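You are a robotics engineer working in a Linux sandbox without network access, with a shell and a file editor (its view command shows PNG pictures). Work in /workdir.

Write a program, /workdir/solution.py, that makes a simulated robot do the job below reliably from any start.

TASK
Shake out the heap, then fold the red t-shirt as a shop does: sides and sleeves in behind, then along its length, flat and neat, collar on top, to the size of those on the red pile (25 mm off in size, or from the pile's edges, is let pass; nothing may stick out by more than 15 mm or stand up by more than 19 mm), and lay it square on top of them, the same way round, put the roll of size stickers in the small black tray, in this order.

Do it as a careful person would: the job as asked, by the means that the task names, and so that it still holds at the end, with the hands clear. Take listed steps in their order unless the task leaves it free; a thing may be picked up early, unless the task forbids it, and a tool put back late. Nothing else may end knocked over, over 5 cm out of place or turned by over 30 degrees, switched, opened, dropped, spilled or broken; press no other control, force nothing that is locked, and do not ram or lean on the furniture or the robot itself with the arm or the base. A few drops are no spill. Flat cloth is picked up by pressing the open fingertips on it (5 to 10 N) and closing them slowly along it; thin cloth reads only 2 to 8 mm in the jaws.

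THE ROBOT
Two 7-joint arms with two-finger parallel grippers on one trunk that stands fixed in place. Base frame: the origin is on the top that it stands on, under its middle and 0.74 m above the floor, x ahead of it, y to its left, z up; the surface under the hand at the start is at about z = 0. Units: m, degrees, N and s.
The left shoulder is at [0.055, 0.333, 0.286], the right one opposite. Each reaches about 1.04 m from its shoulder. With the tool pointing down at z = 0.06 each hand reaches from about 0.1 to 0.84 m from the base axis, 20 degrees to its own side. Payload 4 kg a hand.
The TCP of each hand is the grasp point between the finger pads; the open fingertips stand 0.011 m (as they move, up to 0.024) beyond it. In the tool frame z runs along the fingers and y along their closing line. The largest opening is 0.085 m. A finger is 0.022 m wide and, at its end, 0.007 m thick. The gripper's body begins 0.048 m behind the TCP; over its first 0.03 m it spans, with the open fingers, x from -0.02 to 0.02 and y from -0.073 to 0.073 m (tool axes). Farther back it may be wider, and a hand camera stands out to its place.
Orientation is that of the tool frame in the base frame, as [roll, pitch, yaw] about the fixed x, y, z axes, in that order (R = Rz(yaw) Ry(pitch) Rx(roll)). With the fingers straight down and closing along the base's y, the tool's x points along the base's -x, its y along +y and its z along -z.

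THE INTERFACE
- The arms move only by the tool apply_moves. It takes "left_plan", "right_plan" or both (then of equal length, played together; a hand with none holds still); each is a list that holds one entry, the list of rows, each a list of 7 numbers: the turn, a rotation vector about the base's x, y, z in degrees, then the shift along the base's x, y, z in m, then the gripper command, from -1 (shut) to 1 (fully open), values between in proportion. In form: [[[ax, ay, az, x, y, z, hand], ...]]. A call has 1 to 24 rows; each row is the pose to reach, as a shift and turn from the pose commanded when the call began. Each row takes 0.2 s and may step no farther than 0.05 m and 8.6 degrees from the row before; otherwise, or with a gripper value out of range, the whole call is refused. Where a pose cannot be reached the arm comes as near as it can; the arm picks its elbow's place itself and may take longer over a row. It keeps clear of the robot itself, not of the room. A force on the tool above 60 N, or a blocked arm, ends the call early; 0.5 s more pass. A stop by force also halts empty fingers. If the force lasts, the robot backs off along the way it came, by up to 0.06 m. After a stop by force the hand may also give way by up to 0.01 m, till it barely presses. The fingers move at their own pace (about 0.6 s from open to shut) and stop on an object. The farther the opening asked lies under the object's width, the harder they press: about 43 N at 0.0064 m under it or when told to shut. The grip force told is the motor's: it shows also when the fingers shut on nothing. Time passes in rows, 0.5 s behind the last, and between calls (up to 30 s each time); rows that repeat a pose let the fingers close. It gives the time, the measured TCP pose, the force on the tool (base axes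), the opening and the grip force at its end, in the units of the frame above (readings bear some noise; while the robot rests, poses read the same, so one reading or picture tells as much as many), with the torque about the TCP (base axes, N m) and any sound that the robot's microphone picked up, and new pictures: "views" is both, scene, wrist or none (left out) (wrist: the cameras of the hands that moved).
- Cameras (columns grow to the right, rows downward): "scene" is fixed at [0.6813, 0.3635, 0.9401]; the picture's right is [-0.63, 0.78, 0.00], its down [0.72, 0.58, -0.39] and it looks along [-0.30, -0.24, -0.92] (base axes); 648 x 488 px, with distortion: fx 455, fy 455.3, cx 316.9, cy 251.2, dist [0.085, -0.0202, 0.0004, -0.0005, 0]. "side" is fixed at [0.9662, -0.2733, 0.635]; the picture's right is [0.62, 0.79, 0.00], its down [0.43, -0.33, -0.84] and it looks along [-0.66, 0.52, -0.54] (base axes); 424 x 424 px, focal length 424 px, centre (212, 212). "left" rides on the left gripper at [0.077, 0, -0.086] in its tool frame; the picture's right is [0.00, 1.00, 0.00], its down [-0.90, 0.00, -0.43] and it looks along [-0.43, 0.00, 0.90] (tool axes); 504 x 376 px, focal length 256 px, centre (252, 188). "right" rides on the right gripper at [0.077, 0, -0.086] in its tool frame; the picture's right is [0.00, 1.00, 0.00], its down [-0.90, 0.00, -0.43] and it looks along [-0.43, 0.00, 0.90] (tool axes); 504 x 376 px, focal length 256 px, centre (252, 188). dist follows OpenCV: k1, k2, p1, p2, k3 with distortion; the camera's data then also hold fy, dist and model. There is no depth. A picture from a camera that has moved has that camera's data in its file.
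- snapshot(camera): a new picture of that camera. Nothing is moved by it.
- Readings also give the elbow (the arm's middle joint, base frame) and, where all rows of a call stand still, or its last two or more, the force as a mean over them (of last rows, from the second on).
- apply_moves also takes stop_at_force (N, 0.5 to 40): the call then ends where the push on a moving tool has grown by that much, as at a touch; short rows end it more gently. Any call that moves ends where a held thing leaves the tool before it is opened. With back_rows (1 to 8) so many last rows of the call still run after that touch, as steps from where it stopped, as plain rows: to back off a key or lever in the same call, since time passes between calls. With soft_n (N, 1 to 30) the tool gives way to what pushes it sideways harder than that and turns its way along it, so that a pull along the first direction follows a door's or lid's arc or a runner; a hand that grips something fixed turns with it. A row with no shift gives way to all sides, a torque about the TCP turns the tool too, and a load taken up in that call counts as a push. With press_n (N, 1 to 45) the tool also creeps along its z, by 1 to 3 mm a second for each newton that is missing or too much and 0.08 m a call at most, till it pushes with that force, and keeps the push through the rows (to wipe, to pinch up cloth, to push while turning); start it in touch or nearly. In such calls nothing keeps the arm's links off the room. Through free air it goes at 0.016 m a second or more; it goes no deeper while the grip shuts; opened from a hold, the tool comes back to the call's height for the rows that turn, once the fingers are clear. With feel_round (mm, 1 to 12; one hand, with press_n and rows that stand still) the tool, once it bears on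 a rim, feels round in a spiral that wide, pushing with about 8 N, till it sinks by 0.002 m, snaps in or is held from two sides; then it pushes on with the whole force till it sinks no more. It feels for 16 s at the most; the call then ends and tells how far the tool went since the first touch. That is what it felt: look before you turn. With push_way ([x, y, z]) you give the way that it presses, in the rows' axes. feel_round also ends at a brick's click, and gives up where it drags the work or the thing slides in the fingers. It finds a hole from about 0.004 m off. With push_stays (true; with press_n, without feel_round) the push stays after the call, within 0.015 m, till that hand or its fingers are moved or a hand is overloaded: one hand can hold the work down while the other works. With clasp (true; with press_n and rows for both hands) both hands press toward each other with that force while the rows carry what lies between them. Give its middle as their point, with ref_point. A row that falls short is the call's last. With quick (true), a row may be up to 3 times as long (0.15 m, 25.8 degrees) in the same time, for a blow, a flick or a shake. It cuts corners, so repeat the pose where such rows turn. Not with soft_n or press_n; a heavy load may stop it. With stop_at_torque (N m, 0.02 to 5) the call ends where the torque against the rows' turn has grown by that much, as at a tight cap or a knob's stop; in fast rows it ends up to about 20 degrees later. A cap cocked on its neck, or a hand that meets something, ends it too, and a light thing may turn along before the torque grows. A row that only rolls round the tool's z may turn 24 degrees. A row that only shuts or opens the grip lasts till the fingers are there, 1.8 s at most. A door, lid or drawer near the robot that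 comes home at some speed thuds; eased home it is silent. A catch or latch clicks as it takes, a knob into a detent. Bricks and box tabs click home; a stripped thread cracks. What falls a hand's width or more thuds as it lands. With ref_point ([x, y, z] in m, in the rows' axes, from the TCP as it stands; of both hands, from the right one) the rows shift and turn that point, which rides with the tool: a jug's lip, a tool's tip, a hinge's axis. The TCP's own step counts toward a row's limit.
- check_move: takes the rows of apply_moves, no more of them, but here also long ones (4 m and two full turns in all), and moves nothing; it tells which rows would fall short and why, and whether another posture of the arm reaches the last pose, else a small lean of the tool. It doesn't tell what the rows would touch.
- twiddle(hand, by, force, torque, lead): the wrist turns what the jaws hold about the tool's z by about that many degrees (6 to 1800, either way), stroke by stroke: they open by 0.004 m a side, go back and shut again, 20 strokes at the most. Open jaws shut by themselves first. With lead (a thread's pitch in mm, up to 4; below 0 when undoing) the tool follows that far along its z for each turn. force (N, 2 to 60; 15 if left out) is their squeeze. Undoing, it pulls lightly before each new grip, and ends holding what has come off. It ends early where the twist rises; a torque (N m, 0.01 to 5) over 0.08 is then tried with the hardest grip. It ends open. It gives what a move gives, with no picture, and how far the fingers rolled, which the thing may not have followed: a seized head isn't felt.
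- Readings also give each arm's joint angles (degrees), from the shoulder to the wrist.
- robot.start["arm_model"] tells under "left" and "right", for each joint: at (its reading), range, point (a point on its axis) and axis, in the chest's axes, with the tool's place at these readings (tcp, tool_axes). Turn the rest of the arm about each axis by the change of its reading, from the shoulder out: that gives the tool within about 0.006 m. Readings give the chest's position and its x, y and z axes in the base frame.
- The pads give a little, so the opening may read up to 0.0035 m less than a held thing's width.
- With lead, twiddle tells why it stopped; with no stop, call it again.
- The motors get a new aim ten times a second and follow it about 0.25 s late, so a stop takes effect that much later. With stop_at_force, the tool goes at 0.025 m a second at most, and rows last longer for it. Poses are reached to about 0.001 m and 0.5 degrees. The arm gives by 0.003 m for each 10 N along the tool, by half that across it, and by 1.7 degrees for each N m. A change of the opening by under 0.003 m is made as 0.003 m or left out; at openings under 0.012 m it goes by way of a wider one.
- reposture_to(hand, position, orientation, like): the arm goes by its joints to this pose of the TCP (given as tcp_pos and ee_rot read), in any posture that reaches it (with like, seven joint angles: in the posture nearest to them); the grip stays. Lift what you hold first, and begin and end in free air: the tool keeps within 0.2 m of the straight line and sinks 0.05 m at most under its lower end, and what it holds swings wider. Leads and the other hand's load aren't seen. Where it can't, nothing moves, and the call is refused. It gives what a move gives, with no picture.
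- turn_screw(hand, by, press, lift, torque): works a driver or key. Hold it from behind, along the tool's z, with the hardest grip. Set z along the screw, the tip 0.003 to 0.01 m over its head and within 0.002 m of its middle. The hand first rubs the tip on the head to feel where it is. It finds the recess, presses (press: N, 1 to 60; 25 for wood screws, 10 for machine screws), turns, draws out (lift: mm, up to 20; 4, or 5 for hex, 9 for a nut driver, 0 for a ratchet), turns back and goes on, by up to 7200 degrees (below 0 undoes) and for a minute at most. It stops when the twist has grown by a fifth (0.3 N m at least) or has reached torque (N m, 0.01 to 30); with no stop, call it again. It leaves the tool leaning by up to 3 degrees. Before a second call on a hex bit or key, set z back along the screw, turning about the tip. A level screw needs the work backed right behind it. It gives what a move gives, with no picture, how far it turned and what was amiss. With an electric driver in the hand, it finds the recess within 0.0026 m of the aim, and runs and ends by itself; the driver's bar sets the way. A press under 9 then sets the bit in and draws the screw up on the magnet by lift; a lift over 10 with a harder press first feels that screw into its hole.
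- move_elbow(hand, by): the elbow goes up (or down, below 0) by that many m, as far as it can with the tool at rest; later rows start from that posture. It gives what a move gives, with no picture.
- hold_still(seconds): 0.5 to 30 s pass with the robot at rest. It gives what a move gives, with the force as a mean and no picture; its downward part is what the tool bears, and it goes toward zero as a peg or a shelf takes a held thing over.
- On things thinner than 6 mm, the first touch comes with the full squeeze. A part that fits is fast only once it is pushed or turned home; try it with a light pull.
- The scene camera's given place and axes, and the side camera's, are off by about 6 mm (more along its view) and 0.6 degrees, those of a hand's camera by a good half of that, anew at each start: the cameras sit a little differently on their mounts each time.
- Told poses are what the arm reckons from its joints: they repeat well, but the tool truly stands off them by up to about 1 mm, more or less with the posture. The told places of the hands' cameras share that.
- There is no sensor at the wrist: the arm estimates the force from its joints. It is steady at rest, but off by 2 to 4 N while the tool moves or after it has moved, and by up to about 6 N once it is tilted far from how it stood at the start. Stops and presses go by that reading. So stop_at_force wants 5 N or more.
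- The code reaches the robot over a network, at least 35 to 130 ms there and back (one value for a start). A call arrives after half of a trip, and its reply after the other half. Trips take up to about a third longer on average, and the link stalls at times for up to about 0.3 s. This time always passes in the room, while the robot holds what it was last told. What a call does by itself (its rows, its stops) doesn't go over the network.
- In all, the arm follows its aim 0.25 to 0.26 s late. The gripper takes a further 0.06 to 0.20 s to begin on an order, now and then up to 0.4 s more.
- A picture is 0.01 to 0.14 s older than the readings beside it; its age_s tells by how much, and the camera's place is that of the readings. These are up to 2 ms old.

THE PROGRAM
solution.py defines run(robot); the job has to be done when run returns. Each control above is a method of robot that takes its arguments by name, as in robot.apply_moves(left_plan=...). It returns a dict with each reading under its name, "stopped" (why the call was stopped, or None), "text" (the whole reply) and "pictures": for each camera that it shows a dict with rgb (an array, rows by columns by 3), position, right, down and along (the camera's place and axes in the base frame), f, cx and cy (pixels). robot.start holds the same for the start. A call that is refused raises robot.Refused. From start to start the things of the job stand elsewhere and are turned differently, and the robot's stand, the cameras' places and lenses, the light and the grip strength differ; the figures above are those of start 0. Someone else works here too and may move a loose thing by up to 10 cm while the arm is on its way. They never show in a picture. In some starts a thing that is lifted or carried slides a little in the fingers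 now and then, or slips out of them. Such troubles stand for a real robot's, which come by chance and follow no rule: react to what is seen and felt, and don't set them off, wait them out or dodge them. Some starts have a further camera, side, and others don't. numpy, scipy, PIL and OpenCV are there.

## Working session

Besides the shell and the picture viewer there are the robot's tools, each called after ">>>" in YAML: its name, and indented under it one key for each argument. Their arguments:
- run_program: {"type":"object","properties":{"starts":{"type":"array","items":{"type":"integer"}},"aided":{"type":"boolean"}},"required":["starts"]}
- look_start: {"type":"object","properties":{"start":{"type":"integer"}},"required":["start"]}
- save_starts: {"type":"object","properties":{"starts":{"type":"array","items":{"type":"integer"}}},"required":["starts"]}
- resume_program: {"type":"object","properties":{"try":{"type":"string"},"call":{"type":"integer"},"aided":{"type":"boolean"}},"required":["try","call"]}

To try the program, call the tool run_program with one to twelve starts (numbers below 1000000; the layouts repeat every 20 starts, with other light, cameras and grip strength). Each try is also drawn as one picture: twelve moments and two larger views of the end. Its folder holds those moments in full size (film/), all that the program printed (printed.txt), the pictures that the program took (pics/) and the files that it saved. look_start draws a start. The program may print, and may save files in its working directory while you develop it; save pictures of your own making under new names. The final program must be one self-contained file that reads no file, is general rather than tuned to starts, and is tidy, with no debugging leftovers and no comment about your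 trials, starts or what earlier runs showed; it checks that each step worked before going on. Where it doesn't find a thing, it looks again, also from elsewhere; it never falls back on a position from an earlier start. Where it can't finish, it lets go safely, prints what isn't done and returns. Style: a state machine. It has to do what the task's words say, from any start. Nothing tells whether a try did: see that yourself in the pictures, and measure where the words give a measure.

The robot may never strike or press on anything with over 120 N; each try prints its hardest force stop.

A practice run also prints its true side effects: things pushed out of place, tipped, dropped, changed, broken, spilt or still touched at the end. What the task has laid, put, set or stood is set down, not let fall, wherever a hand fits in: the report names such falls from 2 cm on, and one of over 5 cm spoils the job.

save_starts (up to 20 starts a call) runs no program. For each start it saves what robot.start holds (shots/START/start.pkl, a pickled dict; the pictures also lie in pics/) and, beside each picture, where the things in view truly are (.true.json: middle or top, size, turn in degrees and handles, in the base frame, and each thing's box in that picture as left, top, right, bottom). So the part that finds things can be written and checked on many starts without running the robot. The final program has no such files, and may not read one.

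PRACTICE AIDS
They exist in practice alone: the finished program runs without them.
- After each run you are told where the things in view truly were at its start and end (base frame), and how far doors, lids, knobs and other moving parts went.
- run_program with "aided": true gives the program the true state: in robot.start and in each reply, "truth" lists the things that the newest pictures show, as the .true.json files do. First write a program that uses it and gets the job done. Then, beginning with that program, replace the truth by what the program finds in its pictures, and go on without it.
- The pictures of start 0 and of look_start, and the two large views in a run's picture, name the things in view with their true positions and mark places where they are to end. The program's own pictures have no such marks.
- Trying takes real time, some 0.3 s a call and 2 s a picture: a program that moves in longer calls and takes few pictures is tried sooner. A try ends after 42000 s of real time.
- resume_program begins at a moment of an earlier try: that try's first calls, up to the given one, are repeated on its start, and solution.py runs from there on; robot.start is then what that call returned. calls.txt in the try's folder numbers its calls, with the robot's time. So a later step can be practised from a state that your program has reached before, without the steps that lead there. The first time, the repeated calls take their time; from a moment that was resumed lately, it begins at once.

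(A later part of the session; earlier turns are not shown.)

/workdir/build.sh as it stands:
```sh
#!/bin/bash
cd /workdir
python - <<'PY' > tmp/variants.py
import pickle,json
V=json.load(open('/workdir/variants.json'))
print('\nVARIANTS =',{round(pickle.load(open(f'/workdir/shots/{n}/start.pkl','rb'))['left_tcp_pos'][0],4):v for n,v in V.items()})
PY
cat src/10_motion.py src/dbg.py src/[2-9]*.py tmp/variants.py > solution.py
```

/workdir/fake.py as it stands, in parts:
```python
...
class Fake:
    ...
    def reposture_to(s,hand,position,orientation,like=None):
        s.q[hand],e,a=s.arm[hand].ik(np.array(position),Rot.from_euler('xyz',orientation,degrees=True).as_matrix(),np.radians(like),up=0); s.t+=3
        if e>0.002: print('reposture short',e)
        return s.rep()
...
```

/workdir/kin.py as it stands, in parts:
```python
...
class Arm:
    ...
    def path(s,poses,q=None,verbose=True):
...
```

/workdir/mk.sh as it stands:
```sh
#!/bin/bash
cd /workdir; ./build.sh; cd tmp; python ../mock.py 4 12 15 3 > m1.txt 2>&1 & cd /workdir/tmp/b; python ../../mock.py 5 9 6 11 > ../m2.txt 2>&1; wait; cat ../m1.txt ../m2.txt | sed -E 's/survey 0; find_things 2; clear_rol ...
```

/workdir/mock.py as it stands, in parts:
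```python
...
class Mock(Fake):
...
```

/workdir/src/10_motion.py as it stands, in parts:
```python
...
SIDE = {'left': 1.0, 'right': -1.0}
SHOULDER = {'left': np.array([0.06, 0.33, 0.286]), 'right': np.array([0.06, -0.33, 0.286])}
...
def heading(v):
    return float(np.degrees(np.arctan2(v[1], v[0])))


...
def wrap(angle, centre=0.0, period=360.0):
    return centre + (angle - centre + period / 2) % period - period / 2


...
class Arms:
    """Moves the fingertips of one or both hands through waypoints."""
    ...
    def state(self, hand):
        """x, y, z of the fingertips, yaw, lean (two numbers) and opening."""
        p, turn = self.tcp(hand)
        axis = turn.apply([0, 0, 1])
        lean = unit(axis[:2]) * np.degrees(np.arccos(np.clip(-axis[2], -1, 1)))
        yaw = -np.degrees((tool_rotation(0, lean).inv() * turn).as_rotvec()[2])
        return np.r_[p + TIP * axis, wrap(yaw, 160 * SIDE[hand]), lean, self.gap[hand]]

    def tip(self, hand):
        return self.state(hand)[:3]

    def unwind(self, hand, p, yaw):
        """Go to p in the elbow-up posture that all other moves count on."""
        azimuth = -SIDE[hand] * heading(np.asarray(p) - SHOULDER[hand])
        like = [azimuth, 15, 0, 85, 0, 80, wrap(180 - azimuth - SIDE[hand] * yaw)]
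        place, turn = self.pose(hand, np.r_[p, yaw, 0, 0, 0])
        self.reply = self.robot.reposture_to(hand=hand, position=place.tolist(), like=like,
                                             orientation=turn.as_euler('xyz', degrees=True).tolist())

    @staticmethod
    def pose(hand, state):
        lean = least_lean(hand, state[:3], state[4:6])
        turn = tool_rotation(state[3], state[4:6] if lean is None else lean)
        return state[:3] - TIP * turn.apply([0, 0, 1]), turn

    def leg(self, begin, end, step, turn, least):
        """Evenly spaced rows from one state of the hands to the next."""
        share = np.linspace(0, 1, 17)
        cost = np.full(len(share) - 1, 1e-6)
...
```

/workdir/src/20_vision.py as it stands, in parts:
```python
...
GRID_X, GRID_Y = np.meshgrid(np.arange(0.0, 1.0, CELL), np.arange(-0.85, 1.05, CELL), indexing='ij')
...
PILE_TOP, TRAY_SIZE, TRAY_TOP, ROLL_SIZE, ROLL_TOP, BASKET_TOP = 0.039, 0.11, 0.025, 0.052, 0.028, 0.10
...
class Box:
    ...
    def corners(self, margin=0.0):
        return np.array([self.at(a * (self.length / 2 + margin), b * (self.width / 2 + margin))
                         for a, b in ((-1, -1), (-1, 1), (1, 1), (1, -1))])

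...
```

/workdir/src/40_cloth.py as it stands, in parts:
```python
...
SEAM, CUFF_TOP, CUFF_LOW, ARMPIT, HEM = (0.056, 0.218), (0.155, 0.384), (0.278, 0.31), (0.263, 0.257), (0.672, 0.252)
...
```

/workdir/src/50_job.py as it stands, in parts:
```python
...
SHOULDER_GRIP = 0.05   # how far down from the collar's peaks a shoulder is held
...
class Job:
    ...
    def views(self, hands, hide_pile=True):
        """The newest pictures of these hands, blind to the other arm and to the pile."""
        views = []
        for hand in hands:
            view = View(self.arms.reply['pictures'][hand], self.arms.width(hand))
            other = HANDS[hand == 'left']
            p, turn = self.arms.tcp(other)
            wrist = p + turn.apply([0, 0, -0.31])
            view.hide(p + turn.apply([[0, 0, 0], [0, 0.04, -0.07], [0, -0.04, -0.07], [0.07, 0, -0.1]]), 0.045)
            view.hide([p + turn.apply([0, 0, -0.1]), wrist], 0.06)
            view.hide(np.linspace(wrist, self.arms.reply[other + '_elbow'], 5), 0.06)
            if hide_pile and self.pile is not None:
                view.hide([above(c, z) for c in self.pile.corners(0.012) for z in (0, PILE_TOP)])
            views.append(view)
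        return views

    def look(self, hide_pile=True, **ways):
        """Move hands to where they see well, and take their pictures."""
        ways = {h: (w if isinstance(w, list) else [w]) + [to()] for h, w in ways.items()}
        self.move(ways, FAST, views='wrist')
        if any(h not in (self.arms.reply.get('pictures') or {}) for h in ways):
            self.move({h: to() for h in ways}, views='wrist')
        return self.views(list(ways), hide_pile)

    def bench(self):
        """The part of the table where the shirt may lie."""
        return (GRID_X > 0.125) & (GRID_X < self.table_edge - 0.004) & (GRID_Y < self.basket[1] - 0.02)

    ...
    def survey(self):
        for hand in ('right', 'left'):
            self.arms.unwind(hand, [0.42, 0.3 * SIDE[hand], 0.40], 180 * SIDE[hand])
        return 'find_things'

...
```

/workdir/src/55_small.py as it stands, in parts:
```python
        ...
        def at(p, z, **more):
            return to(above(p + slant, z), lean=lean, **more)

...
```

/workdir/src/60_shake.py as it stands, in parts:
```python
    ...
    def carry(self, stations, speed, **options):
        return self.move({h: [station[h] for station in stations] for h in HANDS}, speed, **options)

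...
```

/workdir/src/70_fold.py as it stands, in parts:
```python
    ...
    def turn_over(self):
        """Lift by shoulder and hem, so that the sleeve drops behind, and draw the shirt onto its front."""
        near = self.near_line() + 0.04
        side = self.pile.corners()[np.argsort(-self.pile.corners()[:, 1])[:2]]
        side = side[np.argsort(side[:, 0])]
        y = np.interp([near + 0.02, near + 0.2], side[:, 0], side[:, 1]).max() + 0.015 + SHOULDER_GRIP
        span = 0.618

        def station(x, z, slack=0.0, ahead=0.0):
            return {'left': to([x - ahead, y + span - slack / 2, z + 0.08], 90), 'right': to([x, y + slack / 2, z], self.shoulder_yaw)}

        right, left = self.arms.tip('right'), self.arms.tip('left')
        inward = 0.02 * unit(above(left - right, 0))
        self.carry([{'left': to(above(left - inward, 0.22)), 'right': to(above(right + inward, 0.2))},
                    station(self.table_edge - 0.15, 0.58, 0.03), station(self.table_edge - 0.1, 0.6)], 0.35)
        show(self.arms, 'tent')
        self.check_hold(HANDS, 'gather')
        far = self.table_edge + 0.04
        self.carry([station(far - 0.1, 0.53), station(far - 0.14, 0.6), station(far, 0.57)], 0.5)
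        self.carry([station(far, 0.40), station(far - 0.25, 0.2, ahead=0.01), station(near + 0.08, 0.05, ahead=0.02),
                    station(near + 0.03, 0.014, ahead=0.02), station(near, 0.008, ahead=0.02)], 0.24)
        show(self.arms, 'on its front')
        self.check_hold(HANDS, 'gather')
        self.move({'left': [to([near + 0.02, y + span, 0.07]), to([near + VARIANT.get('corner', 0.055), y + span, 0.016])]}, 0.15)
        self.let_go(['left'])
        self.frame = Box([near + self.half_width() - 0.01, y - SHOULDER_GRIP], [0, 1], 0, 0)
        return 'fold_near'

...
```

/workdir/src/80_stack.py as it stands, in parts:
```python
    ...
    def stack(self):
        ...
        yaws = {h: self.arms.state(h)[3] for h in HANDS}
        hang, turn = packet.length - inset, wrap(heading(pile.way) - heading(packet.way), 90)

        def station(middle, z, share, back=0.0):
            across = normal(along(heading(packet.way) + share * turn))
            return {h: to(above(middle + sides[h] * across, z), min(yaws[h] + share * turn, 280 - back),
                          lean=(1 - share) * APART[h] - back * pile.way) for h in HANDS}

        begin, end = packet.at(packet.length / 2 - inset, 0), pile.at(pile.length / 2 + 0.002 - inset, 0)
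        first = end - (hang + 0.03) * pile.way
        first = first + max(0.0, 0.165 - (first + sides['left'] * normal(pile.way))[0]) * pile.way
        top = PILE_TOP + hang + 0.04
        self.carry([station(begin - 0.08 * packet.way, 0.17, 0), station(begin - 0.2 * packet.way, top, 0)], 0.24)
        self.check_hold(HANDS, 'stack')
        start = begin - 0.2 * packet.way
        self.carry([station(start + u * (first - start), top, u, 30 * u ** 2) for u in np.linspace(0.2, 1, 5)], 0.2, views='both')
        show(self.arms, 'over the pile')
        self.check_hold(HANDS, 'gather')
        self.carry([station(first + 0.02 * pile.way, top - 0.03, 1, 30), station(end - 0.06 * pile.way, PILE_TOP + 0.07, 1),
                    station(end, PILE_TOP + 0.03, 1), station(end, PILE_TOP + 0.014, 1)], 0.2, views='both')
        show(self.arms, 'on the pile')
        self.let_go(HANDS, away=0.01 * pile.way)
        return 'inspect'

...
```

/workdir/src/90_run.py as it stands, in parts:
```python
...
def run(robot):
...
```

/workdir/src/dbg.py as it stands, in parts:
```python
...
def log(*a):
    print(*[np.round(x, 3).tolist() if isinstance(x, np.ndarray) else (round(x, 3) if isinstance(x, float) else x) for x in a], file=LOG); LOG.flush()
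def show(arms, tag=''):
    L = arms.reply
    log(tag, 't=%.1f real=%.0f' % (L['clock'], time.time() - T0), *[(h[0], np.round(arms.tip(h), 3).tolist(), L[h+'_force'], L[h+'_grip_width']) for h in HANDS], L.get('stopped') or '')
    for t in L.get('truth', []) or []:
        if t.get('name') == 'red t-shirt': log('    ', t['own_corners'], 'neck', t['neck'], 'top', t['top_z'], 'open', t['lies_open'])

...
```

```bash
cd /workdir && cat fake.py | sed -n '1,200p' | cut -c1-260 | head -70; cat > tmp/a3.py <<'E'
import sys; sys.path.insert(0,'/workdir')
import mock, solution as P, numpy as np
m=mock.Mock(int(sys.argv[1])); o=P.Arms.move
def mv(self,ways,*a,**k):
    r=o(self,ways,*a,**k)
    if int(sys.argv[2])<=m.ncall<=int(sys.argv[3]): print(m.ncall,*[(np.round(self.state(h)[:3],2).tolist(),np.round(self.state(h)[3:6]).astype(int).tolist(),np.round(self.reply[h+'_joint angles']).astype(int).tolist()) for h in P.HANDS])
    return r
P.Arms.move=mv; P.run(m)
E
cd tmp; python3 a3.py 3 46 82 | grep -v close | cut -c1-200
```

```text
"""Kinematics-only stand-in for the robot: checks row limits and reach offline."""
import numpy as np, pickle, json, glob
from kin import *
class Refused(Exception): pass
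class Fake:
    Refused=Refused
    def __init__(s,n,truth=None):
        s.S=pickle.load(open(f'/workdir/shots/{n}/start.pkl','rb')); s.arm={h:Arm(h,s.S) for h in('left','right')}
        s.q={h:a.at.copy() for h,a in s.arm.items()}; s.w={h:0.085 for h in s.q}; s.t=0
        s.truth=list({t['name']:t for f in glob.glob(f'/workdir/shots/{n}/pics/*.true.json') for t in json.load(open(f))['things']}.values()); s.hook=truth
        s.start=dict(s.S,truth=s.truth); s.ncall=0; s.mind=9
    def rep(s):
        d=dict(s.S,truth=s.truth,clock=s.t,text='',stopped=None); s.ncall+=1
        for h,a in s.arm.items():
            x,R,P,_=a.fk(s.q[h]); d[h+'_tcp_pos']=np.round(x,4).tolist(); d[h+'_ee_rot']=Rot.from_matrix(R).as_euler('xyz',degrees=True).tolist()
            d[h+'_joint angles']=np.round(np.degrees(s.q[h]),1).tolist(); d[h+'_grip_width']=s.w[h]
        if s.hook: s.hook(s,d)
        return d
    def gap(s):
        C=[];D=[]
        for h,a in s.arm.items():
            x,R,P,_=a.fk(s.q[h]); K=[P[0]*[1,1,0],P[1],P[3],P[5],x-R[:,2]*0.1]; w=0.03+0.3*s.w[h]
            C.append(np.vstack([np.linspace(K[i],K[i+1],12) for i in range(4)]+[x+np.array([[.08,.03,-.1],[.08,-.03,-.1],[0,w,-.06],[0,-w,-.06],[0,0,0]])@R.T]))
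            D.append(np.r_[[.047]*48,.022,.022,.02,.02,.02])
        G=np.linalg.norm(C[0][:,None]-C[1][None],axis=2)-D[0][:,None]-D[1]
        return (round(G.min(),3),*map(int,np.unravel_index(G.argmin(),G.shape)))
    def apply_moves(s,left_plan=None,right_plan=None,quick=False,**kw):
        P={h:p[0] for h,p in(('left',left_plan),('right',right_plan)) if p}; k=3 if quick else 1
        O={h:s.arm[h].fk(s.q[h])[:2] for h in P}; n=len(next(iter(P.values()))); assert n<=24
        worst={h:(0,0) for h in P}; g=(9,)
        for i in range(n):
            for h,p in P.items():
                r=np.array(p[i]); r0=np.array(p[i-1]) if i else np.zeros(7)
                assert np.linalg.norm(r[3:6]-r0[3:6])<=0.05*k+1e-9 and abs(r[6])<=1+1e-9,(h,i,r,r0)
                assert np.degrees((Rot.from_rotvec(np.radians(r[:3]))*Rot.from_rotvec(np.radians(r0[:3])).inv()).magnitude())<=8.6*k
                s.q[h],e,a=s.arm[h].ik(O[h][0]+r[3:6],Rot.from_rotvec(np.radians(r[:3])).as_matrix()@O[h][1],s.q[h],it=12,up=0.0)
                worst[h]=max(worst[h],(e,a)); s.w[h]=max(0.004,(r[6]+1)*0.0425)
            g=min(g,s.gap())
        for h in P:
            if worst[h][0]>0.002 or worst[h][1]>1: print('call',s.ncall+1,h,'short',np.round(worst[h],3),np.round(np.degrees(s.q[h])),np.round(s.arm[h].fk(s.q[h])[0],2))
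        if g[0]<0.03: print('call',s.ncall+1,'close',*g,end='; ')
        s.t+=0.2*n+0.6; return s.rep()
    def reposture_to(s,hand,position,orientation,like=None):
        s.q[hand],e,a=s.arm[hand].ik(np.array(position),Rot.from_euler('xyz',orientation,degrees=True).as_matrix(),np.radians(like),up=0); s.t+=3
        if e>0.002: print('reposture short',e)
        return s.rep()
    def snapshot(s,camera): return s.rep()
    def hold_still(s,seconds): s.t+=seconds; return s.rep()
46 ([0.34, 0.43, 0.09], [90, 0, 0], [-27, 19, -10, 129, 6, 33, 102]) ([0.29, -0.19, 0.01], [-270, 0, 0], [26, 30, -6, 139, 15, 11, -137])
47 ([0.37, 0.36, 0.33], [180, 12, 0], [-30, -10, -19, 108, -6, 70, 13]) ([0.29, -0.19, 0.01], [-270, 0, 0], [26, 30, -6, 139, 15, 11, -137])
48 ([0.29, 0.41, 0.2], [90, 0, -7], [-29, 0, 0, 124, -8, 60, 122]) ([0.29, -0.19, 0.01], [-270, 0, 0], [26, 30, -6, 139, 15, 11, -137])
49 ([0.29, 0.41, 0.07], [90, 0, -7], [-30, 19, -3, 138, -12, 28, 129]) ([0.29, -0.19, 0.01], [-270, 0, 0], [26, 30, -6, 139, 15, 11, -137])
50 ([0.29, 0.41, 0.01], [90, 0, -7], [-34, 31, -7, 141, -14, 12, 130]) ([0.29, -0.19, 0.01], [-270, 0, 0], [26, 30, -6, 139, 15, 11, -137])
51 ([0.31, 0.41, 0.01], [90, 0, -7], [-34, 32, -11, 137, -5, 15, 119]) ([0.29, -0.19, 0.01], [-270, 0, 0], [26, 30, -6, 139, 15, 11, -137])
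52 ([0.59, 0.41, 0.3], [90, 0, 0], [-9, 32, -1, 60, 0, 88, 98]) ([0.59, -0.19, 0.3], [-270, 0, 0], [9, 34, -12, 56, 7, 90, -109])
53 ([0.59, 0.41, 0.31], [90, 0, 0], [-9, 32, -1, 58, 1, 90, 98]) ([0.59, -0.19, 0.31], [-270, 0, 0], [9, 34, -11, 54, 6, 92, -109])
54 ([0.25, 0.41, 0.01], [90, -9, -4], [-25, 31, -3, 141, 5, 18, 108]) ([0.25, -0.19, 0.01], [-270, -4, -3], [34, 30, -3, 140, 5, 14, -132])
55 ([0.23, 0.41, 0.01], [90, -12, -5], [-29, 32, -5, 140, 8, 21, 107]) ([0.23, -0.19, 0.01], [-270, -6, -4], [40, 30, 1, 141, -3, 16, -126])
56 ([0.23, 0.41, 0.08], [90, -12, -5], [-34, 18, -12, 136, 6, 39, 108]) ([0.23, -0.19, 0.08], [-270, -6, -4], [45, 16, 8, 137, -4, 34, -125])
57 ([0.46, 0.35, 0.42], [270, 0, 0], [-25, 15, -32, 66, 8, 101, -95]) ([0.46, -0.13, 0.42], [-270, 0, 0], [37, 20, 18, 58, -6, 104, -111])
58 ([0.61, 0.41, 0.2], [90, 0, 0], [-34, 50, -60, 66, 42, 85, 71]) ([0.75, -0.08, 0.2], [-180, 12, 2], [21, 56, 2, 34, 0, 79, -20])
59 ([0.61, 0.41, 0.06], [90, 0, 0], [-34, 59, -55, 78, 49, 68, 65]) ([0.75, -0.08, 0.06], [-180, 6, 1], [21, 66, 2, 35, 0, 73, -20])
60 ([0.61, 0.41, 0.01], [90, 0, 0], [-34, 63, -52, 80, 52, 62, 63]) ([0.75, -0.08, 0.01], [-180, 5, 0], [21, 71, 2, 34, 0, 70, -21])
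61 ([0.6, 0.41, 0.01], [90, 0, 0], [-35, 62, -51, 83, 52, 60, 62]) ([0.75, -0.08, 0.01], [-180, 5, 0], [21, 71, 2, 34, 0, 70, -20])
62 ([0.46, 0.41, 0.02], [90, 0, 0], [-45, 49, -51, 112, 54, 46, 52]) ([0.35, -0.08, 0.02], [-180, 0, 0], [40, 35, 0, 118, 0, 27, -40])
63 ([0.45, 0.41, 0.09], [90, 0, 0], [-50, 42, -59, 111, 45, 54, 59]) ([0.34, -0.08, 0.09], [-180, 0, 0], [41, 25, 0, 116, 0, 39, -41])
64 ([0.39, 0.35, 0.42], [270, 0, 0], [-42, 4, -42, 78, 3, 99, -90]) ([0.38, -0.13, 0.42], [-270, 0, 0], [43, 10, 16, 71, -3, 100, -118])
65 ([0.49, -0.21, 0.2], [180, 3, -6], [39, 61, -52, 33, 44, 89, -65]) ([0.27, -0.21, 0.2], [-180, -4, 0], [39, 0, 13, 124, -2, 60, -25])
66 ([0.49, -0.21, 0.07], [180, -1, -1], [40, 72, -49, 34, 45, 84, -65]) ([0.27, -0.21, 0.07], [-180, -4, 0], [35, 18, 11, 138, -11, 29, -15])
67 ([0.49, -0.21, 0.01], [180, -1, 0], [41, 77, -47, 33, 45, 81, -64]) ([0.27, -0.21, 0.01], [-180, -4, 0], [30, 30, 5, 141, -18, 14, -8])
68 ([0.49, -0.19, 0.01], [180, -1, 0], [38, 74, -45, 41, 43, 77, -66]) ([0.27, -0.19, 0.01], [-180, -4, 0], [34, 30, 5, 139, -18, 15, -12])
69 ([0.49, -0.35, 0.07], [180, 3, -21], [43, 73, -48, 34, 40, 63, -66]) ([0.27, -0.35, 0.07], [-180, -4, 1], [13, 16, 23, 142, -14, 29, 22])
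70 ([0.49, 0.26, 0.02], [180, 0, 0], [-18, 49, -44, 106, 47, 46, -51]) ([0.27, 0.26, 0.02], [-180, 0, 0], [76, 57, 13, 65, -13, 59, -62])
71 ([0.49, 0.28, 0.02], [180, 0, 0], [-21, 49, -44, 106, 47, 45, -49]) ([0.27, 0.28, 0.02], [-180, 0, 0], [76, 60, 13, 59, -13, 63, -64])
72 ([0.49, 0.28, 0.09], [180, 0, 0], [-25, 42, -51, 103, 40, 54, -43]) ([0.27, 0.28, 0.09], [-180, 0, 0], [76, 55, 13, 55, -12, 71, -64])
73 ([0.33, 0.12, 0.43], [180, 12, 0], [-40, -6, -74, 82, 1, 89, -35]) ([0.36, -0.4, 0.35], [-180, 0, 0], [37, -3, 48, 96, 2, 86, 11])
80 ([0.61, -0.26, 0.05], [280, 13, -14], [-121, -76, -114, 33, -69, 71, -128]) ([0.65, -0.48, 0.05], [-79, 0, 0], [-3, 54, 25, 68, -23, 63, 130])
81 ([0.62, -0.26, 0.12], [280, 15, -16], [-121, -72, -110, 33, -71, 74, -127]) ([0.66, -0.48, 0.12], [-79, 0, 0], [-4, 50, 22, 61, -18, 72, 125])
82 ([0.45, 0.1, 0.3], [270, 0, 0], [-109, -40, -96, 78, -40, 96, -83]) ([0.66, -0.48, 0.25], [-79, 0, 0], [-7, 46, 20, 44, -14, 91, 122])
call 86 left short [0.038 4.158] [-175.  -44. -106.   87.  -54.   78.   76.] [0.52 0.58 0.23]
call 87 left short [0.006 0.595] [-175.  -65. -104.   65.  -62.   89.   39.] [0.62 0.54 0.13]
call 93 left short [0.11  9.078] [-175.  -76.  -97.   37.  -77.   96.   22.] [0.74 0.45 0.1 ]
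call 94 left short [0.109 8.975] [-175.  -85.  -90.   37.  -87.   94.   31.] [0.74 0.45 0.03]
call 95 left short [0.108 8.946] [-141.  -74.  -94.  105.  -75.   83.   63.] [0.51 0.34 0.04]
```

```bash
cd /workdir && python3 - <<'E'
s=open('src/10_motion.py').read()
a=s.index("    def unwind"); b=s.index("    @staticmethod\n    def pose")
s=s[:a]+'''    def unwind(self, hand, state):
        """Go to a state in the elbow-up posture that all other moves count on."""
        azimuth = -SIDE[hand] * heading(state[:3] - SHOULDER[hand])
        like = [azimuth, 15, 0, 85, 0, 80, wrap(180 - azimuth - SIDE[hand] * state[3])]
        place, turn = self.pose(hand, state)
        self.reply = self.robot.reposture_to(hand=hand, position=place.tolist(), like=like,
                                             orientation=turn.as_euler('xyz', degrees=True).tolist())

    def keep_elbow_up(self, hand):
        """Bring back an elbow that has swung aside, if the hand is open and in free air."""
        if abs(self.reply[hand + '_joint angles'][2]) > 40 and self.gap[hand] > 0.06 and self.tip(hand)[2] > 0.28:
            log('unwinding', hand, self.reply[hand + '_joint angles'])
            try:
                self.unwind(hand, self.state(hand))
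            except self.robot.Refused:
                pass

'''+s[b:]
open('src/10_motion.py','w').write(s)
s=open('src/50_job.py').read()
s=s.replace("self.arms.unwind(hand, [0.42, 0.3 * SIDE[hand], 0.40], 180 * SIDE[hand])","self.arms.unwind(hand, np.array([0.42, 0.3 * SIDE[hand], 0.40, 180 * SIDE[hand], 0, 0]))")
s=s.replace("""        return self.views(list(ways), hide_pile)
""","""        views = self.views(list(ways), hide_pile)
        for hand in ways:
            self.arms.keep_elbow_up(hand)
        return views
""").replace("self.pile.corners(0.012)","self.pile.corners(0.008)")
open('src/50_job.py','w').write(s)
s=open('src/70_fold.py').read()
s=s.replace(".max() + 0.015 + SHOULDER_GRIP",".max() + 0.025 + SHOULDER_GRIP")
open('src/70_fold.py','w').write(s)
s=open('src/dbg.py').read()
s=s.replace("L[h+'_grip_width'])","L[h+'_grip_width'], round(L[h+'_joint angles'][2]))")
open('src/dbg.py','w').write(s)
E
./mk.sh | sed -E 's/clear_tray.*turn_over [0-9]+; //' | cut -c1-600; sed -n '/def __init__/,/^class\|^def/p' kin.py | head -30 | cut -c1-200
```

```text
start 4 fold_near 48; trouble in fold_near : the hem is not seen give_up 50;  time 121 calls 53  
start 12 fold_near 47; fold_far 56; fold_length 71; call 73 close 0.018 35 35; call 74 close 0.024 34 35; call 75 close 0.029 34 35; stack 79; call 87 close 0.025 23 40; inspect 90; return_tray 95; stow_roll 100;  time 260 calls 107  
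start 15 fold_near 47; fold_far 57; fold_length 73; stack 82; call 89 close 0.017 22 41; call 90 close 0.009 51 17; call 91 close 0.014 51 17; inspect 92; return_tray 97; stow_roll 102;  time 274 calls 109  
start 3 fold_near 47; fold_far 57; fold_length 65; stack 75; call 76 close 0.027 28 35; call 82 close 0.022 23 40; inspect 85; return_tray 90; stow_roll 95;  time 258 calls 102  
start 5 fold_near 46; fold_far 56; fold_length 64; stack 73; call 80 close 0.001 22 40; call 81 close 0.023 23 40; inspect 83; return_tray 87; stow_roll 92;  time 250 calls 99  
start 9 fold_near 47; fold_far 56; fold_length 64; stack 72; call 79 close 0.022 25 40; inspect 82; return_tray 86; stow_roll 91;  time 239 calls 98  
start 6 fold_near 47; fold_far 56; fold_length 64; stack 73; call 80 close 0.015 23 39; inspect 83; return_tray 88; stow_roll 93;  time 244 calls 100  
start 11 fold_near 48; fold_far 57; fold_length 72; call 74 close 0.0 35 35; call 75 close 0.006 34 35; call 76 close 0.01 34 35; call 77 close 0.012 34 35; stack 80; inspect 91; return_tray 96; stow_roll 101;  time 260 calls 108  
    def __init__(s,h,S=S):
        m=S['arm_model'][h]; s.at=np.radians(m['at']); s.rng=np.radians(m['range']); c=np.array(S['chest position'])
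        s.P=np.array(m['point'])+c; s.A=np.array(m['axis']); s.A/=np.linalg.norm(s.A,axis=1)[:,None]
        s.tcp=np.array(m['tcp'])+c; s.R0=Rot.from_matrix(np.array(m['tool_axes']).T).as_matrix()
    def fk(s,q):
        R=np.eye(3); t=np.zeros(3); P=[];A=[]
        for i in range(7):
            P.append(R@s.P[i]+t); A.append(R@s.A[i])
            Q=rodr(s.A[i],q[i]-s.at[i]); t=t+R@(s.P[i]-Q@s.P[i]); R=R@Q
        return R@s.tcp+t,R@s.R0,np.array(P),np.array(A)
    def ik(s,p,R,q,it=30,up=0.05):
        q=q.copy()
        for k in range(it):
            x,Q,P,A=s.fk(q); e=np.r_[p-x,0.3*Rot.from_matrix(R@Q.T).as_rotvec()]
            J=np.vstack([np.cross(A,x-P).T,0.3*A.T]); Ji=J.T@np.linalg.inv(J@J.T+1e-4*np.eye(6))
            mid=s.rng.mean(1); half=(s.rng[:,1]-s.rng[:,0])/2; u=(q-mid)/half
            g=-0.1*u**7; g[:3]+=up*np.cross(A[:3],P[3]-P[:3])[:,2]
            dq=Ji@e+(np.eye(7)-Ji@J)@g*(k<it-8)
            q=np.clip(q+dq*min(1,0.2/(abs(dq).max()+1e-9)),s.rng[:,0],s.rng[:,1])
        x,Q,P,A=s.fk(q)
        return q,np.linalg.norm(p-x),np.degrees(Rot.from_matrix(R@Q.T).magnitude())
    def path(s,poses,q=None,verbose=True):
        q=s.at.copy() if q is None else q
        for p,R in poses:
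            p=np.array(p,float); x,Q,_,_=s.fk(q); Q=Rot.from_matrix(Q); w=(R*Q.inv()).as_rotvec(); worst=(0,0)
            n=int(max(np.linalg.norm(p-x)/0.05,np.linalg.norm(w)/0.15))+1
            for i in range(1,n+1):
                q,e,a=s.ik(x+(p-x)*i/n,(Rot.from_rotvec(w*i/n)*Q).as_matrix(),q,it=14); worst=max(worst,(e,a))
            if verbose: print(np.round(p,2),'err %.3f %.1f worst %.3f'%(e,a,worst[0]),np.round(np.degrees(q)),'elbow',np.round(s.fk(q)[2][3],2))
        return q
```

```bash
cd /workdir && python3 - <<'E'
s=open('src/50_job.py').read()
s=s.replace("(GRID_Y < self.basket[1] - 0.02)","(GRID_Y < self.basket[1] + 0.01)")
open('src/50_job.py','w').write(s)
s=open('src/70_fold.py').read()
s=s.replace("""        y = np.interp([near + 0.02, near + 0.2], side[:, 0], side[:, 1]).max() + 0.025 + SHOULDER_GRIP
""","""        y = np.interp([near + 0.02, near + 0.2], side[:, 0], side[:, 1]).max()
        y += np.clip((self.basket[1] - y - HEM[0]) / 2.5, 0.015, 0.035) + SHOULDER_GRIP
""")
open('src/70_fold.py','w').write(s)
E
./mk.sh | sed -E 's/clear_tray.*turn_over [0-9]+; //; s/call [0-9]+ close 0.0[12][0-9]* [0-9 ]*; //g' | cut -c1-300
```

```text
start 4 fold_near 48; fold_far 58; fold_length 72; stack 81; call 90 close -0.001 51 17; inspect 92; return_tray 96; stow_roll 101;  time 262 calls 108  
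start 12 fold_near 47; fold_far 56; fold_length 71; stack 79; inspect 90; return_tray 95; stow_roll 100;  time 260 calls 107  
start 15 fold_near 47; fold_far 57; fold_length 73; stack 82; call 90 close 0.009 51 17; inspect 92; return_tray 97; stow_roll 102;  time 274 calls 109  
start 3 fold_near 47; fold_far 57; fold_length 65; stack 75; inspect 85; return_tray 90; stow_roll 95;  time 258 calls 102  
start 5 fold_near 46; fold_far 56; fold_length 64; stack 73; call 80 close 0.001 22 40; inspect 83; return_tray 87; stow_roll 92;  time 250 calls 99  
start 9 fold_near 47; fold_far 56; fold_length 64; stack 72; inspect 82; return_tray 86; stow_roll 91;  time 239 calls 98  
start 6 fold_near 47; fold_far 56; fold_length 64; stack 73; inspect 83; return_tray 88; stow_roll 93;  time 244 calls 100  
start 11 fold_near 48; fold_far 57; fold_length 72; stack 80; inspect 91; return_tray 96; stow_roll 101;  time 260 calls 108  
```

```bash
cd /workdir && python3 - <<'E'
s=open('src/80_stack.py').read()
s=s.replace("pile.at(pile.length / 2 + 0.002 - inset, 0)","pile.at(packet.length / 2 - 0.005 - inset, 0)")
s=s.replace("""station(end - 0.06 * pile.way, PILE_TOP + 0.07, 1),
                    station(end, PILE_TOP + 0.03, 1), station(end, PILE_TOP + 0.014, 1)]""","""station(end - 0.075 * pile.way, PILE_TOP + 0.075, 1),
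                    station(end - 0.02 * pile.way, PILE_TOP + 0.028, 1), station(end, PILE_TOP + 0.016, 1)]""")
s=s.replace("        self.carry([station(begin - 0.08","        log('stack', inset, turn, first, end)\n        self.carry([station(begin - 0.08")
open('src/80_stack.py','w').write(s)
E
./mk.sh | sed -E 's/clear_tray.*turn_over [0-9]+; //; s/call [0-9]+ close 0.0[12][0-9]* [0-9 ]*; //g' | cut -c1-200
```

```text
start 4 fold_near 48; fold_far 58; fold_length 72; stack 81; call 90 close -0.001 51 17; inspect 92; return_tray 96; stow_roll 101;  time 262 calls 108  
start 12 fold_near 47; fold_far 56; fold_length 71; stack 79; inspect 90; return_tray 95; stow_roll 100;  time 260 calls 107  
start 15 fold_near 47; fold_far 57; fold_length 73; stack 82; call 90 close 0.009 51 17; inspect 92; return_tray 97; stow_roll 102;  time 274 calls 109  
start 3 fold_near 47; fold_far 57; fold_length 65; stack 75; inspect 85; return_tray 90; stow_roll 95;  time 258 calls 102  
start 5 fold_near 46; fold_far 56; fold_length 64; stack 73; call 80 close 0.001 22 40; inspect 83; return_tray 87; stow_roll 92;  time 250 calls 99  
start 9 fold_near 47; fold_far 56; fold_length 64; stack 72; inspect 82; return_tray 86; stow_roll 91;  time 239 calls 98  
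start 6 fold_near 47; fold_far 56; fold_length 64; stack 73; inspect 83; return_tray 88; stow_roll 93;  time 244 calls 100  
start 11 fold_near 48; fold_far 57; fold_length 72; stack 80; inspect 91; return_tray 96; stow_roll 101;  time 260 calls 108  
```

>>> run_program:
  starts: [0,1,3,4,5,6,9,11,12,14,15,18]
  aided: true

```text
start 0: the program ran to its end; ended at 302 s after 104 calls; force stops 0; side effects: none; picture: runs/007_start0/film.png
truly, at the start (base frame, m): red t-shirt middle [0.494, -0.005, 0.041], its own corners (two of the hem, then the upper outer ends) [[0.399, -0.018, 0.009], [0.502, 0.017, 0.001], [0.408, -0.112, 0.008], [0.419, 0.059, 0.001]], the middle of its top edge [0.6, -0.039, 0.004], 12% lying open; roll of size stickers middle [0.647, 0.333, 0.014], turned 79.0 degrees; band tray top [0.481, 0.351, 0.004], turned 115.0 degrees; small black tray middle [0.481, 0.351, 0.013], turned 115.0 degrees; pink face towel middle [0.41, 0.616, 0.033], its own corners [[0.42, 0.584, 0.007], [0.365, 0.708, 0.027], [0.468, 0.6, 0.007], [0.384, 0.518, 0.043]], 18% lying open; towel basket middle [0.395, 0.62, 0.05], turned 90.0 degrees
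truly, at the end (base frame, m): red t-shirt middle [0.482, -0.415, 0.047], its own corners (two of the hem, then the upper outer ends) [[0.289, -0.568, 0.021], [0.291, -0.277, 0.038], [0.45, -0.409, 0.044], [0.376, -0.456, 0.045]], the middle of its top edge [0.34, -0.404, 0.05], 33% lying open; roll of size stickers middle [0.481, 0.349, 0.018], turned 79.0 degrees; band tray top [0.481, 0.349, 0.004], turned 115.0 degrees; small black tray middle [0.481, 0.349, 0.013], turned 115.0 degrees; pink face towel middle [0.41, 0.616, 0.033], its own corners [[0.42, 0.584, 0.007], [0.365, 0.708, 0.027], [0.468, 0.6, 0.007], [0.384, 0.518, 0.043]], 18% lying open; towel basket middle [0.395, 0.62, 0.05], turned 90.0 degrees; folded red t-shirt middle [0.481, -0.397, 0.029], turned 92.0 degrees; folded red t-shirt middle [0.476, -0.402, 0.009], turned 89.0 degrees

start 1: the program ran to its end; ended at 288 s after 104 calls; force stops 0; side effects: none; picture: runs/007_start1/film.png
truly, at the start (base frame, m): red t-shirt middle [0.506, 0.065, 0.041], its own corners (two of the hem, then the upper outer ends) [[0.601, 0.078, 0.009], [0.498, 0.043, 0.001], [0.592, 0.172, 0.008], [0.581, 0.001, 0.001]], the middle of its top edge [0.4, 0.099, 0.004], 12% lying open; roll of size stickers middle [0.672, 0.435, 0.014], turned 79.0 degrees; band tray top [0.526, 0.441, 0.004], turned 85.0 degrees; small black tray middle [0.526, 0.441, 0.013], turned 85.0 degrees; pink face towel middle [0.41, 0.716, 0.033], its own corners [[0.42, 0.684, 0.007], [0.365, 0.808, 0.027], [0.468, 0.7, 0.007], [0.384, 0.618, 0.043]], 18% lying open; towel basket middle [0.395, 0.72, 0.05], turned 90.0 degrees
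truly, at the end (base frame, m): red t-shirt middle [0.526, -0.324, 0.048], its own corners (two of the hem, then the upper outer ends) [[0.332, -0.44, 0.019], [0.353, -0.213, 0.054], [0.468, -0.312, 0.044], [0.43, -0.336, 0.044]], the middle of its top edge [0.383, -0.316, 0.045], 32% lying open; roll of size stickers middle [0.718, 0.655, 0.014], turned 78.0 degrees; band tray top [0.594, 0.702, 0.004], turned 85.0 degrees
trouble in return_tray : the roll or the tray is not found
trouble in return_tray : the roll or the tray is not found
trouble in return_tray : the roll or the tray is not found

start 3: the program ran to its end; ended at 316 s after 107 calls; force stops 0; side effects: none; picture: runs/007_start3/film.png
truly, at the start (base frame, m): red t-shirt middle [0.494, -0.005, 0.041], its own corners (two of the hem, then the upper outer ends) [[0.399, -0.018, 0.009], [0.502, 0.017, 0.001], [0.408, -0.112, 0.008], [0.419, 0.059, 0.001]], the middle of its top edge [0.6, -0.039, 0.004], 12% lying open; roll of size stickers middle [0.642, 0.337, 0.014], turned 95.0 degrees; band tray top [0.505, 0.343, 0.004], turned 108.0 degrees; small black tray middle [0.505, 0.343, 0.013], turned 108.0 degrees; pink face towel middle [0.41, 0.616, 0.033], its own corners [[0.42, 0.584, 0.007], [0.365, 0.708, 0.027], [0.468, 0.6, 0.007], [0.384, 0.518, 0.043]], 18% lying open; towel basket middle [0.395, 0.62, 0.05], turned 90.0 degrees
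truly, at the end (base frame, m): red t-shirt middle [0.476, -0.402, 0.047], its own corners (two of the hem, then the upper outer ends) [[0.305, -0.581, 0.023], [0.306, -0.297, 0.04], [0.38, -0.334, 0.046], [0.422, -0.397, 0.051]], the middle of its top edge [0.35, -0.449, 0.049], 35% lying open; roll of size stickers middle [0.507, 0.346, 0.018], turned 94.0 degrees; band tray top [0.506, 0.345, 0.004], turned 109.0 degrees; small black tray middle [0.506, 0.345, 0.013], turned 109.0 degrees; pink face towel middle [0.41, 0.616, 0.033], its own corners [[0.42, 0.584, 0.007], [0.365, 0.708, 0.027], [0.468, 0.6, 0.007], [0.384, 0.518, 0.043]], 18% lying open; towel basket middle [0.395, 0.62, 0.05], turned 90.0 degrees; folded red t-shirt middle [0.475, -0.398, 0.029], turned 102.0 degrees

start 4: the program ran to its end; ended at 327 s after 116 calls; force stops 0; side effects: none; picture: runs/007_start4/film.png
truly, at the start (base frame, m): red t-shirt middle [0.406, -0.135, 0.041], its own corners (two of the hem, then the upper outer ends) [[0.501, -0.122, 0.009], [0.398, -0.157, 0.001], [0.492, -0.028, 0.008], [0.481, -0.199, 0.001]], the middle of its top edge [0.3, -0.101, 0.004], 12% lying open; roll of size stickers middle [0.598, 0.216, 0.014], turned 114.0 degrees; band tray top [0.379, 0.248, 0.004], turned 71.0 degrees; small black tray middle [0.379, 0.248, 0.013], turned 71.0 degrees; pink face towel middle [0.31, 0.516, 0.033], its own corners [[0.32, 0.484, 0.007], [0.265, 0.608, 0.027], [0.368, 0.5, 0.007], [0.284, 0.418, 0.043]], 18% lying open; towel basket middle [0.295, 0.52, 0.05], turned 90.0 degrees; folded red t-shirt middle [0.335, -0.459, 0.029], turned 95.0 degrees
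truly, at the end (base frame, m): red t-shirt middle [0.322, -0.474, 0.054], its own corners (two of the hem, then the upper outer ends) [[0.134, -0.526, 0.014], [0.189, -0.345, 0.051], [0.285, -0.381, 0.065], [0.241, -0.491, 0.059]], the middle of its top edge [0.178, -0.51, 0.062], 27% lying open; roll of size stickers middle [0.616, 0.455, 0.014], turned 115.0 degrees; band tray top [0.491, 0.501, 0.004], turned 72.0 degrees
trouble in return_tray : the roll or the tray is not found
trouble in return_tray : the roll or the tray is not found
trouble in return_tray : the roll or the tray is not found

start 5: the program ran to its end; ended at 287 s after 103 calls; force stops 0; side effects: none; picture: runs/007_start5/film.png
truly, at the start (base frame, m): red t-shirt middle [0.494, 0.195, 0.041], its own corners (two of the hem, then the upper outer ends) [[0.399, 0.182, 0.009], [0.502, 0.217, 0.001], [0.408, 0.088, 0.008], [0.419, 0.259, 0.001]], the middle of its top edge [0.6, 0.161, 0.004], 12% lying open; roll of size stickers middle [0.69, 0.504, 0.014], turned 123.0 degrees; band tray top [0.528, 0.548, 0.004], turned 90.0 degrees; small black tray middle [0.528, 0.548, 0.013], turned 90.0 degrees; folded red t-shirt middle [0.515, -0.214, 0.029], turned 92.0 degrees; folded red t-shirt middle [0.51, -0.219, 0.009], turned 89.0 degrees
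truly, at the end (base frame, m): red t-shirt middle [0.5, -0.204, 0.052], its own corners (two of the hem, then the upper outer ends) [[0.306, -0.359, 0.002], [0.331, -0.064, 0.038], [0.431, -0.173, 0.056], [0.427, -0.256, 0.052]], the middle of its top edge [0.351, -0.182, 0.057], 34% lying open; roll of size stickers middle [0.54, 0.543, 0.018], turned 123.0 degrees; band tray top [0.538, 0.546, 0.004], turned 90.0 degrees; small black tray middle [0.538, 0.546, 0.013], turned 90.0 degrees; pink face towel middle [0.41, 0.816, 0.033], its own corners [[0.42, 0.784, 0.007], [0.365, 0.908, 0.027], [0.468, 0.8, 0.007], [0.384, 0.718, 0.043]], 18% lying open; towel basket middle [0.395, 0.82, 0.05], turned 90.0 degrees; folded red t-shirt middle [0.516, -0.217, 0.029], turned 91.0 degrees; folded red t-shirt middle [0.51, -0.219, 0.009], turned 89.0 degrees

start 6: the program ran to its end; ended at 227 s after 83 calls; force stops 0; side effects: none; picture: runs/007_start6/film.png
truly, at the start (base frame, m): red t-shirt middle [0.506, -0.035, 0.041], its own corners (two of the hem, then the upper outer ends) [[0.601, -0.022, 0.009], [0.498, -0.057, 0.001], [0.592, 0.072, 0.008], [0.581, -0.099, 0.001]], the middle of its top edge [0.4, -0.001, 0.004], 12% lying open; roll of size stickers middle [0.659, 0.32, 0.014], turned 102.0 degrees; band tray top [0.494, 0.361, 0.004], turned 59.0 degrees; small black tray middle [0.494, 0.361, 0.013], turned 59.0 degrees; pink face towel middle [0.41, 0.616, 0.033], its own corners [[0.42, 0.584, 0.007], [0.365, 0.708, 0.027], [0.468, 0.6, 0.007], [0.384, 0.518, 0.043]], 18% lying open; towel basket middle [0.395, 0.62, 0.05], turned 90.0 degrees
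truly, at the end (base frame, m): red t-shirt middle [0.423, 0.121, 0.015], its own corners (two of the hem, then the upper outer ends) [[0.374, 0.327, 0.004], [0.562, 0.311, 0.011], [0.421, 0.076, 0.005], [0.464, 0.123, 0.02]], the middle of its top edge [0.382, 0.235, 0.017], 33% lying open; roll of size stickers middle [0.729, 0.553, 0.014], turned 101.0 degrees; band tray top [0.605, 0.602, 0.004], turned 58.0 degrees
trouble in stack : the folded shirt is not seen

start 9: the program ran to its end; ended at 171 s after 60 calls; force stops 0; side effects: none; picture: runs/007_start9/film.png
truly, at the start (base frame, m): red t-shirt middle [0.494, 0.095, 0.041], its own corners (two of the hem, then the upper outer ends) [[0.399, 0.082, 0.009], [0.502, 0.117, 0.001], [0.408, -0.012, 0.008], [0.419, 0.159, 0.001]], the middle of its top edge [0.6, 0.061, 0.004], 12% lying open; roll of size stickers middle [0.69, 0.423, 0.014], turned 84.0 degrees; band tray top [0.479, 0.463, 0.004], turned 94.0 degrees; small black tray middle [0.479, 0.463, 0.013], turned 94.0 degrees; pink face towel middle [0.41, 0.716, 0.033], its own corners [[0.42, 0.684, 0.007], [0.365, 0.808, 0.027], [0.468, 0.7, 0.007], [0.384, 0.618, 0.043]], 18% lying open; towel basket middle [0.395, 0.72, 0.05], turned 90.0 degrees
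truly, at the end (base frame, m): red t-shirt middle [0.565, 0.084, 0.015], its own corners (two of the hem, then the upper outer ends) [[0.332, 0.335, 0.003], [0.573, 0.466, 0.002], [0.774, -0.032, 0.002], [0.687, 0.001, 0.021]], the middle of its top edge [0.573, -0.113, 0.033], 46% lying open; roll of size stickers middle [0.72, 0.655, 0.014], turned 83.0 degrees; band tray top [0.596, 0.701, 0.004], turned 93.0 degrees
trouble in fold_near : the cloth is not in the fingers

start 11: the program ran to its end; ended at 326 s after 113 calls; force stops 0; side effects: none; picture: runs/007_start11/film.png
truly, at the start (base frame, m): red t-shirt middle [0.456, -0.085, 0.041], its own corners (two of the hem, then the upper outer ends) [[0.551, -0.072, 0.009], [0.448, -0.107, 0.001], [0.542, 0.022, 0.008], [0.531, -0.149, 0.001]], the middle of its top edge [0.35, -0.051, 0.004], 12% lying open; roll of size stickers middle [0.646, 0.263, 0.014], turned 84.0 degrees; band tray top [0.478, 0.314, 0.004], turned 102.0 degrees; small black tray middle [0.478, 0.314, 0.013], turned 102.0 degrees; pink face towel middle [0.36, 0.566, 0.033], its own corners [[0.37, 0.534, 0.007], [0.315, 0.658, 0.027], [0.418, 0.55, 0.007], [0.334, 0.468, 0.043]], 18% lying open; towel basket middle [0.345, 0.57, 0.05], turned 90.0 degrees
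truly, at the end (base frame, m): red t-shirt middle [0.381, -0.444, 0.048], its own corners (two of the hem, then the upper outer ends) [[0.181, -0.524, 0.002], [0.212, -0.376, 0.058], [0.299, -0.428, 0.044], [0.282, -0.563, 0.048]], the middle of its top edge [0.253, -0.402, 0.054], 34% lying open; roll of size stickers middle [0.482, 0.311, 0.018], turned 86.0 degrees; band tray top [0.482, 0.313, 0.004], turned 101.0 degrees; small black tray middle [0.482, 0.313, 0.013], turned 101.0 degrees; pink face towel middle [0.36, 0.566, 0.033], its own corners [[0.37, 0.534, 0.007], [0.315, 0.658, 0.027], [0.418, 0.55, 0.007], [0.334, 0.468, 0.043]], 18% lying open; towel basket middle [0.345, 0.57, 0.05], turned 90.0 degrees; folded red t-shirt middle [0.383, -0.46, 0.029], turned 86.0 degrees; folded red t-shirt middle [0.378, -0.458, 0.009], turned 83.0 degrees

start 12: the program ran to its end; ended at 239 s after 85 calls; force stops 0; side effects: none; picture: runs/007_start12/film.png
truly, at the start (base frame, m): red t-shirt middle [0.406, -0.035, 0.041], its own corners (two of the hem, then the upper outer ends) [[0.501, -0.022, 0.009], [0.398, -0.057, 0.001], [0.492, 0.072, 0.008], [0.481, -0.099, 0.001]], the middle of its top edge [0.3, -0.001, 0.004], 12% lying open; roll of size stickers middle [0.581, 0.313, 0.014], turned 112.0 degrees; band tray top [0.416, 0.341, 0.004], turned 92.0 degrees; small black tray middle [0.416, 0.341, 0.013], turned 92.0 degrees; pink face towel middle [0.31, 0.616, 0.033], its own corners [[0.32, 0.584, 0.007], [0.265, 0.708, 0.027], [0.368, 0.6, 0.007], [0.284, 0.518, 0.043]], 18% lying open; towel basket middle [0.295, 0.62, 0.05], turned 90.0 degrees
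truly, at the end (base frame, m): red t-shirt middle [0.389, 0.128, 0.016], its own corners (two of the hem, then the upper outer ends) [[0.317, 0.328, 0.005], [0.538, 0.315, 0.007], [0.376, 0.07, 0.005], [0.428, 0.139, 0.019]], the middle of its top edge [0.37, 0.286, 0.012], 30% lying open; roll of size stickers middle [0.613, 0.529, 0.014], turned 114.0 degrees; band tray top [0.499, 0.596, 0.004], turned 90.0 degrees
trouble in stack : the folded shirt is not seen

start 14: the program ran to its end; ended at 250 s after 93 calls; force stops 0; side effects: none; picture: runs/007_start14/film.png
truly, at the start (base frame, m): red t-shirt middle [0.406, -0.135, 0.041], its own corners (two of the hem, then the upper outer ends) [[0.501, -0.122, 0.009], [0.398, -0.157, 0.001], [0.492, -0.028, 0.008], [0.481, -0.199, 0.001]], the middle of its top edge [0.3, -0.101, 0.004], 12% lying open; roll of size stickers middle [0.555, 0.221, 0.014], turned 111.0 degrees; band tray top [0.426, 0.261, 0.004], turned 77.0 degrees; small black tray middle [0.426, 0.261, 0.013], turned 77.0 degrees; pink face towel middle [0.31, 0.516, 0.033], its own corners [[0.32, 0.484, 0.007], [0.265, 0.608, 0.027], [0.368, 0.5, 0.007], [0.284, 0.418, 0.043]], 18% lying open; towel basket middle [0.295, 0.52, 0.05], turned 90.0 degrees; folded red t-shirt middle [0.366, -0.446, 0.029], turned 88.0 degrees; folded red t-shirt middle [0.36, -0.448, 0.009], turned 86.0 degrees
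truly, at the end (base frame, m): red t-shirt middle [0.382, 0.011, 0.011], its own corners (two of the hem, then the upper outer ends) [[0.296, 0.373, 0.005], [0.476, 0.348, 0.021], [0.363, -0.168, 0.02], [0.423, -0.136, 0.014]], the middle of its top edge [0.331, -0.279, 0.003], 51% lying open; roll of size stickers middle [0.631, 0.455, 0.014], turned 112.0 degrees; band tray top [0.505, 0.5, 0.004], turned 76.0 degrees
trouble in fold_length : the edge of the cloth cannot be pinched

start 15: the program ran to its end; ended at 314 s after 106 calls; force stops 0; side effects: none; picture: runs/007_start15/film.png
truly, at the start (base frame, m): red t-shirt middle [0.444, -0.055, 0.041], its own corners (two of the hem, then the upper outer ends) [[0.349, -0.068, 0.009], [0.452, -0.033, 0.001], [0.358, -0.162, 0.008], [0.369, 0.009, 0.001]], the middle of its top edge [0.55, -0.089, 0.004], 12% lying open; roll of size stickers middle [0.606, 0.279, 0.014], turned 51.0 degrees; band tray top [0.454, 0.291, 0.004], turned 119.0 degrees; small black tray middle [0.454, 0.291, 0.013], turned 119.0 degrees; pink face towel middle [0.36, 0.566, 0.033], its own corners [[0.37, 0.534, 0.007], [0.315, 0.658, 0.027], [0.418, 0.55, 0.007], [0.334, 0.468, 0.043]], 18% lying open; towel basket middle [0.345, 0.57, 0.05], turned 90.0 degrees; folded red t-shirt middle [0.377, -0.43, 0.029], turned 95.0 degrees
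truly, at the end (base frame, m): red t-shirt middle [0.373, -0.443, 0.049], its own corners (two of the hem, then the upper outer ends) [[0.161, -0.573, 0.005], [0.196, -0.374, 0.063], [0.3, -0.344, 0.051], [0.286, -0.489, 0.045]], the middle of its top edge [0.248, -0.483, 0.05], 31% lying open; roll of size stickers middle [0.671, 0.498, 0.014], turned 52.0 degrees; band tray top [0.55, 0.543, 0.004], turned 118.0 degrees
trouble in return_tray : the roll or the tray is not found
trouble in return_tray : the roll or the tray is not found
trouble in return_tray : the roll or the tray is not found

start 18: the program ran to its end; ended at 260 s after 101 calls; force stops 0; side effects: none; picture: runs/007_start18/film.png
truly, at the start (base frame, m): red t-shirt middle [0.394, -0.005, 0.041], its own corners (two of the hem, then the upper outer ends) [[0.299, -0.018, 0.009], [0.402, 0.017, 0.001], [0.308, -0.112, 0.008], [0.319, 0.059, 0.001]], the middle of its top edge [0.5, -0.039, 0.004], 12% lying open; roll of size stickers middle [0.551, 0.308, 0.014], turned 100.0 degrees; band tray top [0.378, 0.35, 0.004], turned 106.0 degrees; pink face towel middle [0.31, 0.616, 0.033], its own corners [[0.32, 0.584, 0.007], [0.265, 0.708, 0.027], [0.368, 0.6, 0.007], [0.284, 0.518, 0.043]], 18% lying open; towel basket middle [0.295, 0.62, 0.05], turned 90.0 degrees; small black tray middle [0.378, 0.35, 0.013], turned 106.0 degrees
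truly, at the end (base frame, m): red t-shirt middle [0.396, 0.133, 0.017], its own corners (two of the hem, then the upper outer ends) [[0.337, 0.326, 0.004], [0.541, 0.329, 0.009], [0.39, 0.067, 0.013], [0.431, 0.16, 0.028]], the middle of its top edge [0.372, 0.288, 0.006], 30% lying open; roll of size stickers middle [0.621, 0.553, 0.014], turned 99.0 degrees; band tray top [0.498, 0.599, 0.004], turned 105.0 degrees
trouble in stack : the folded shirt is not seen
```

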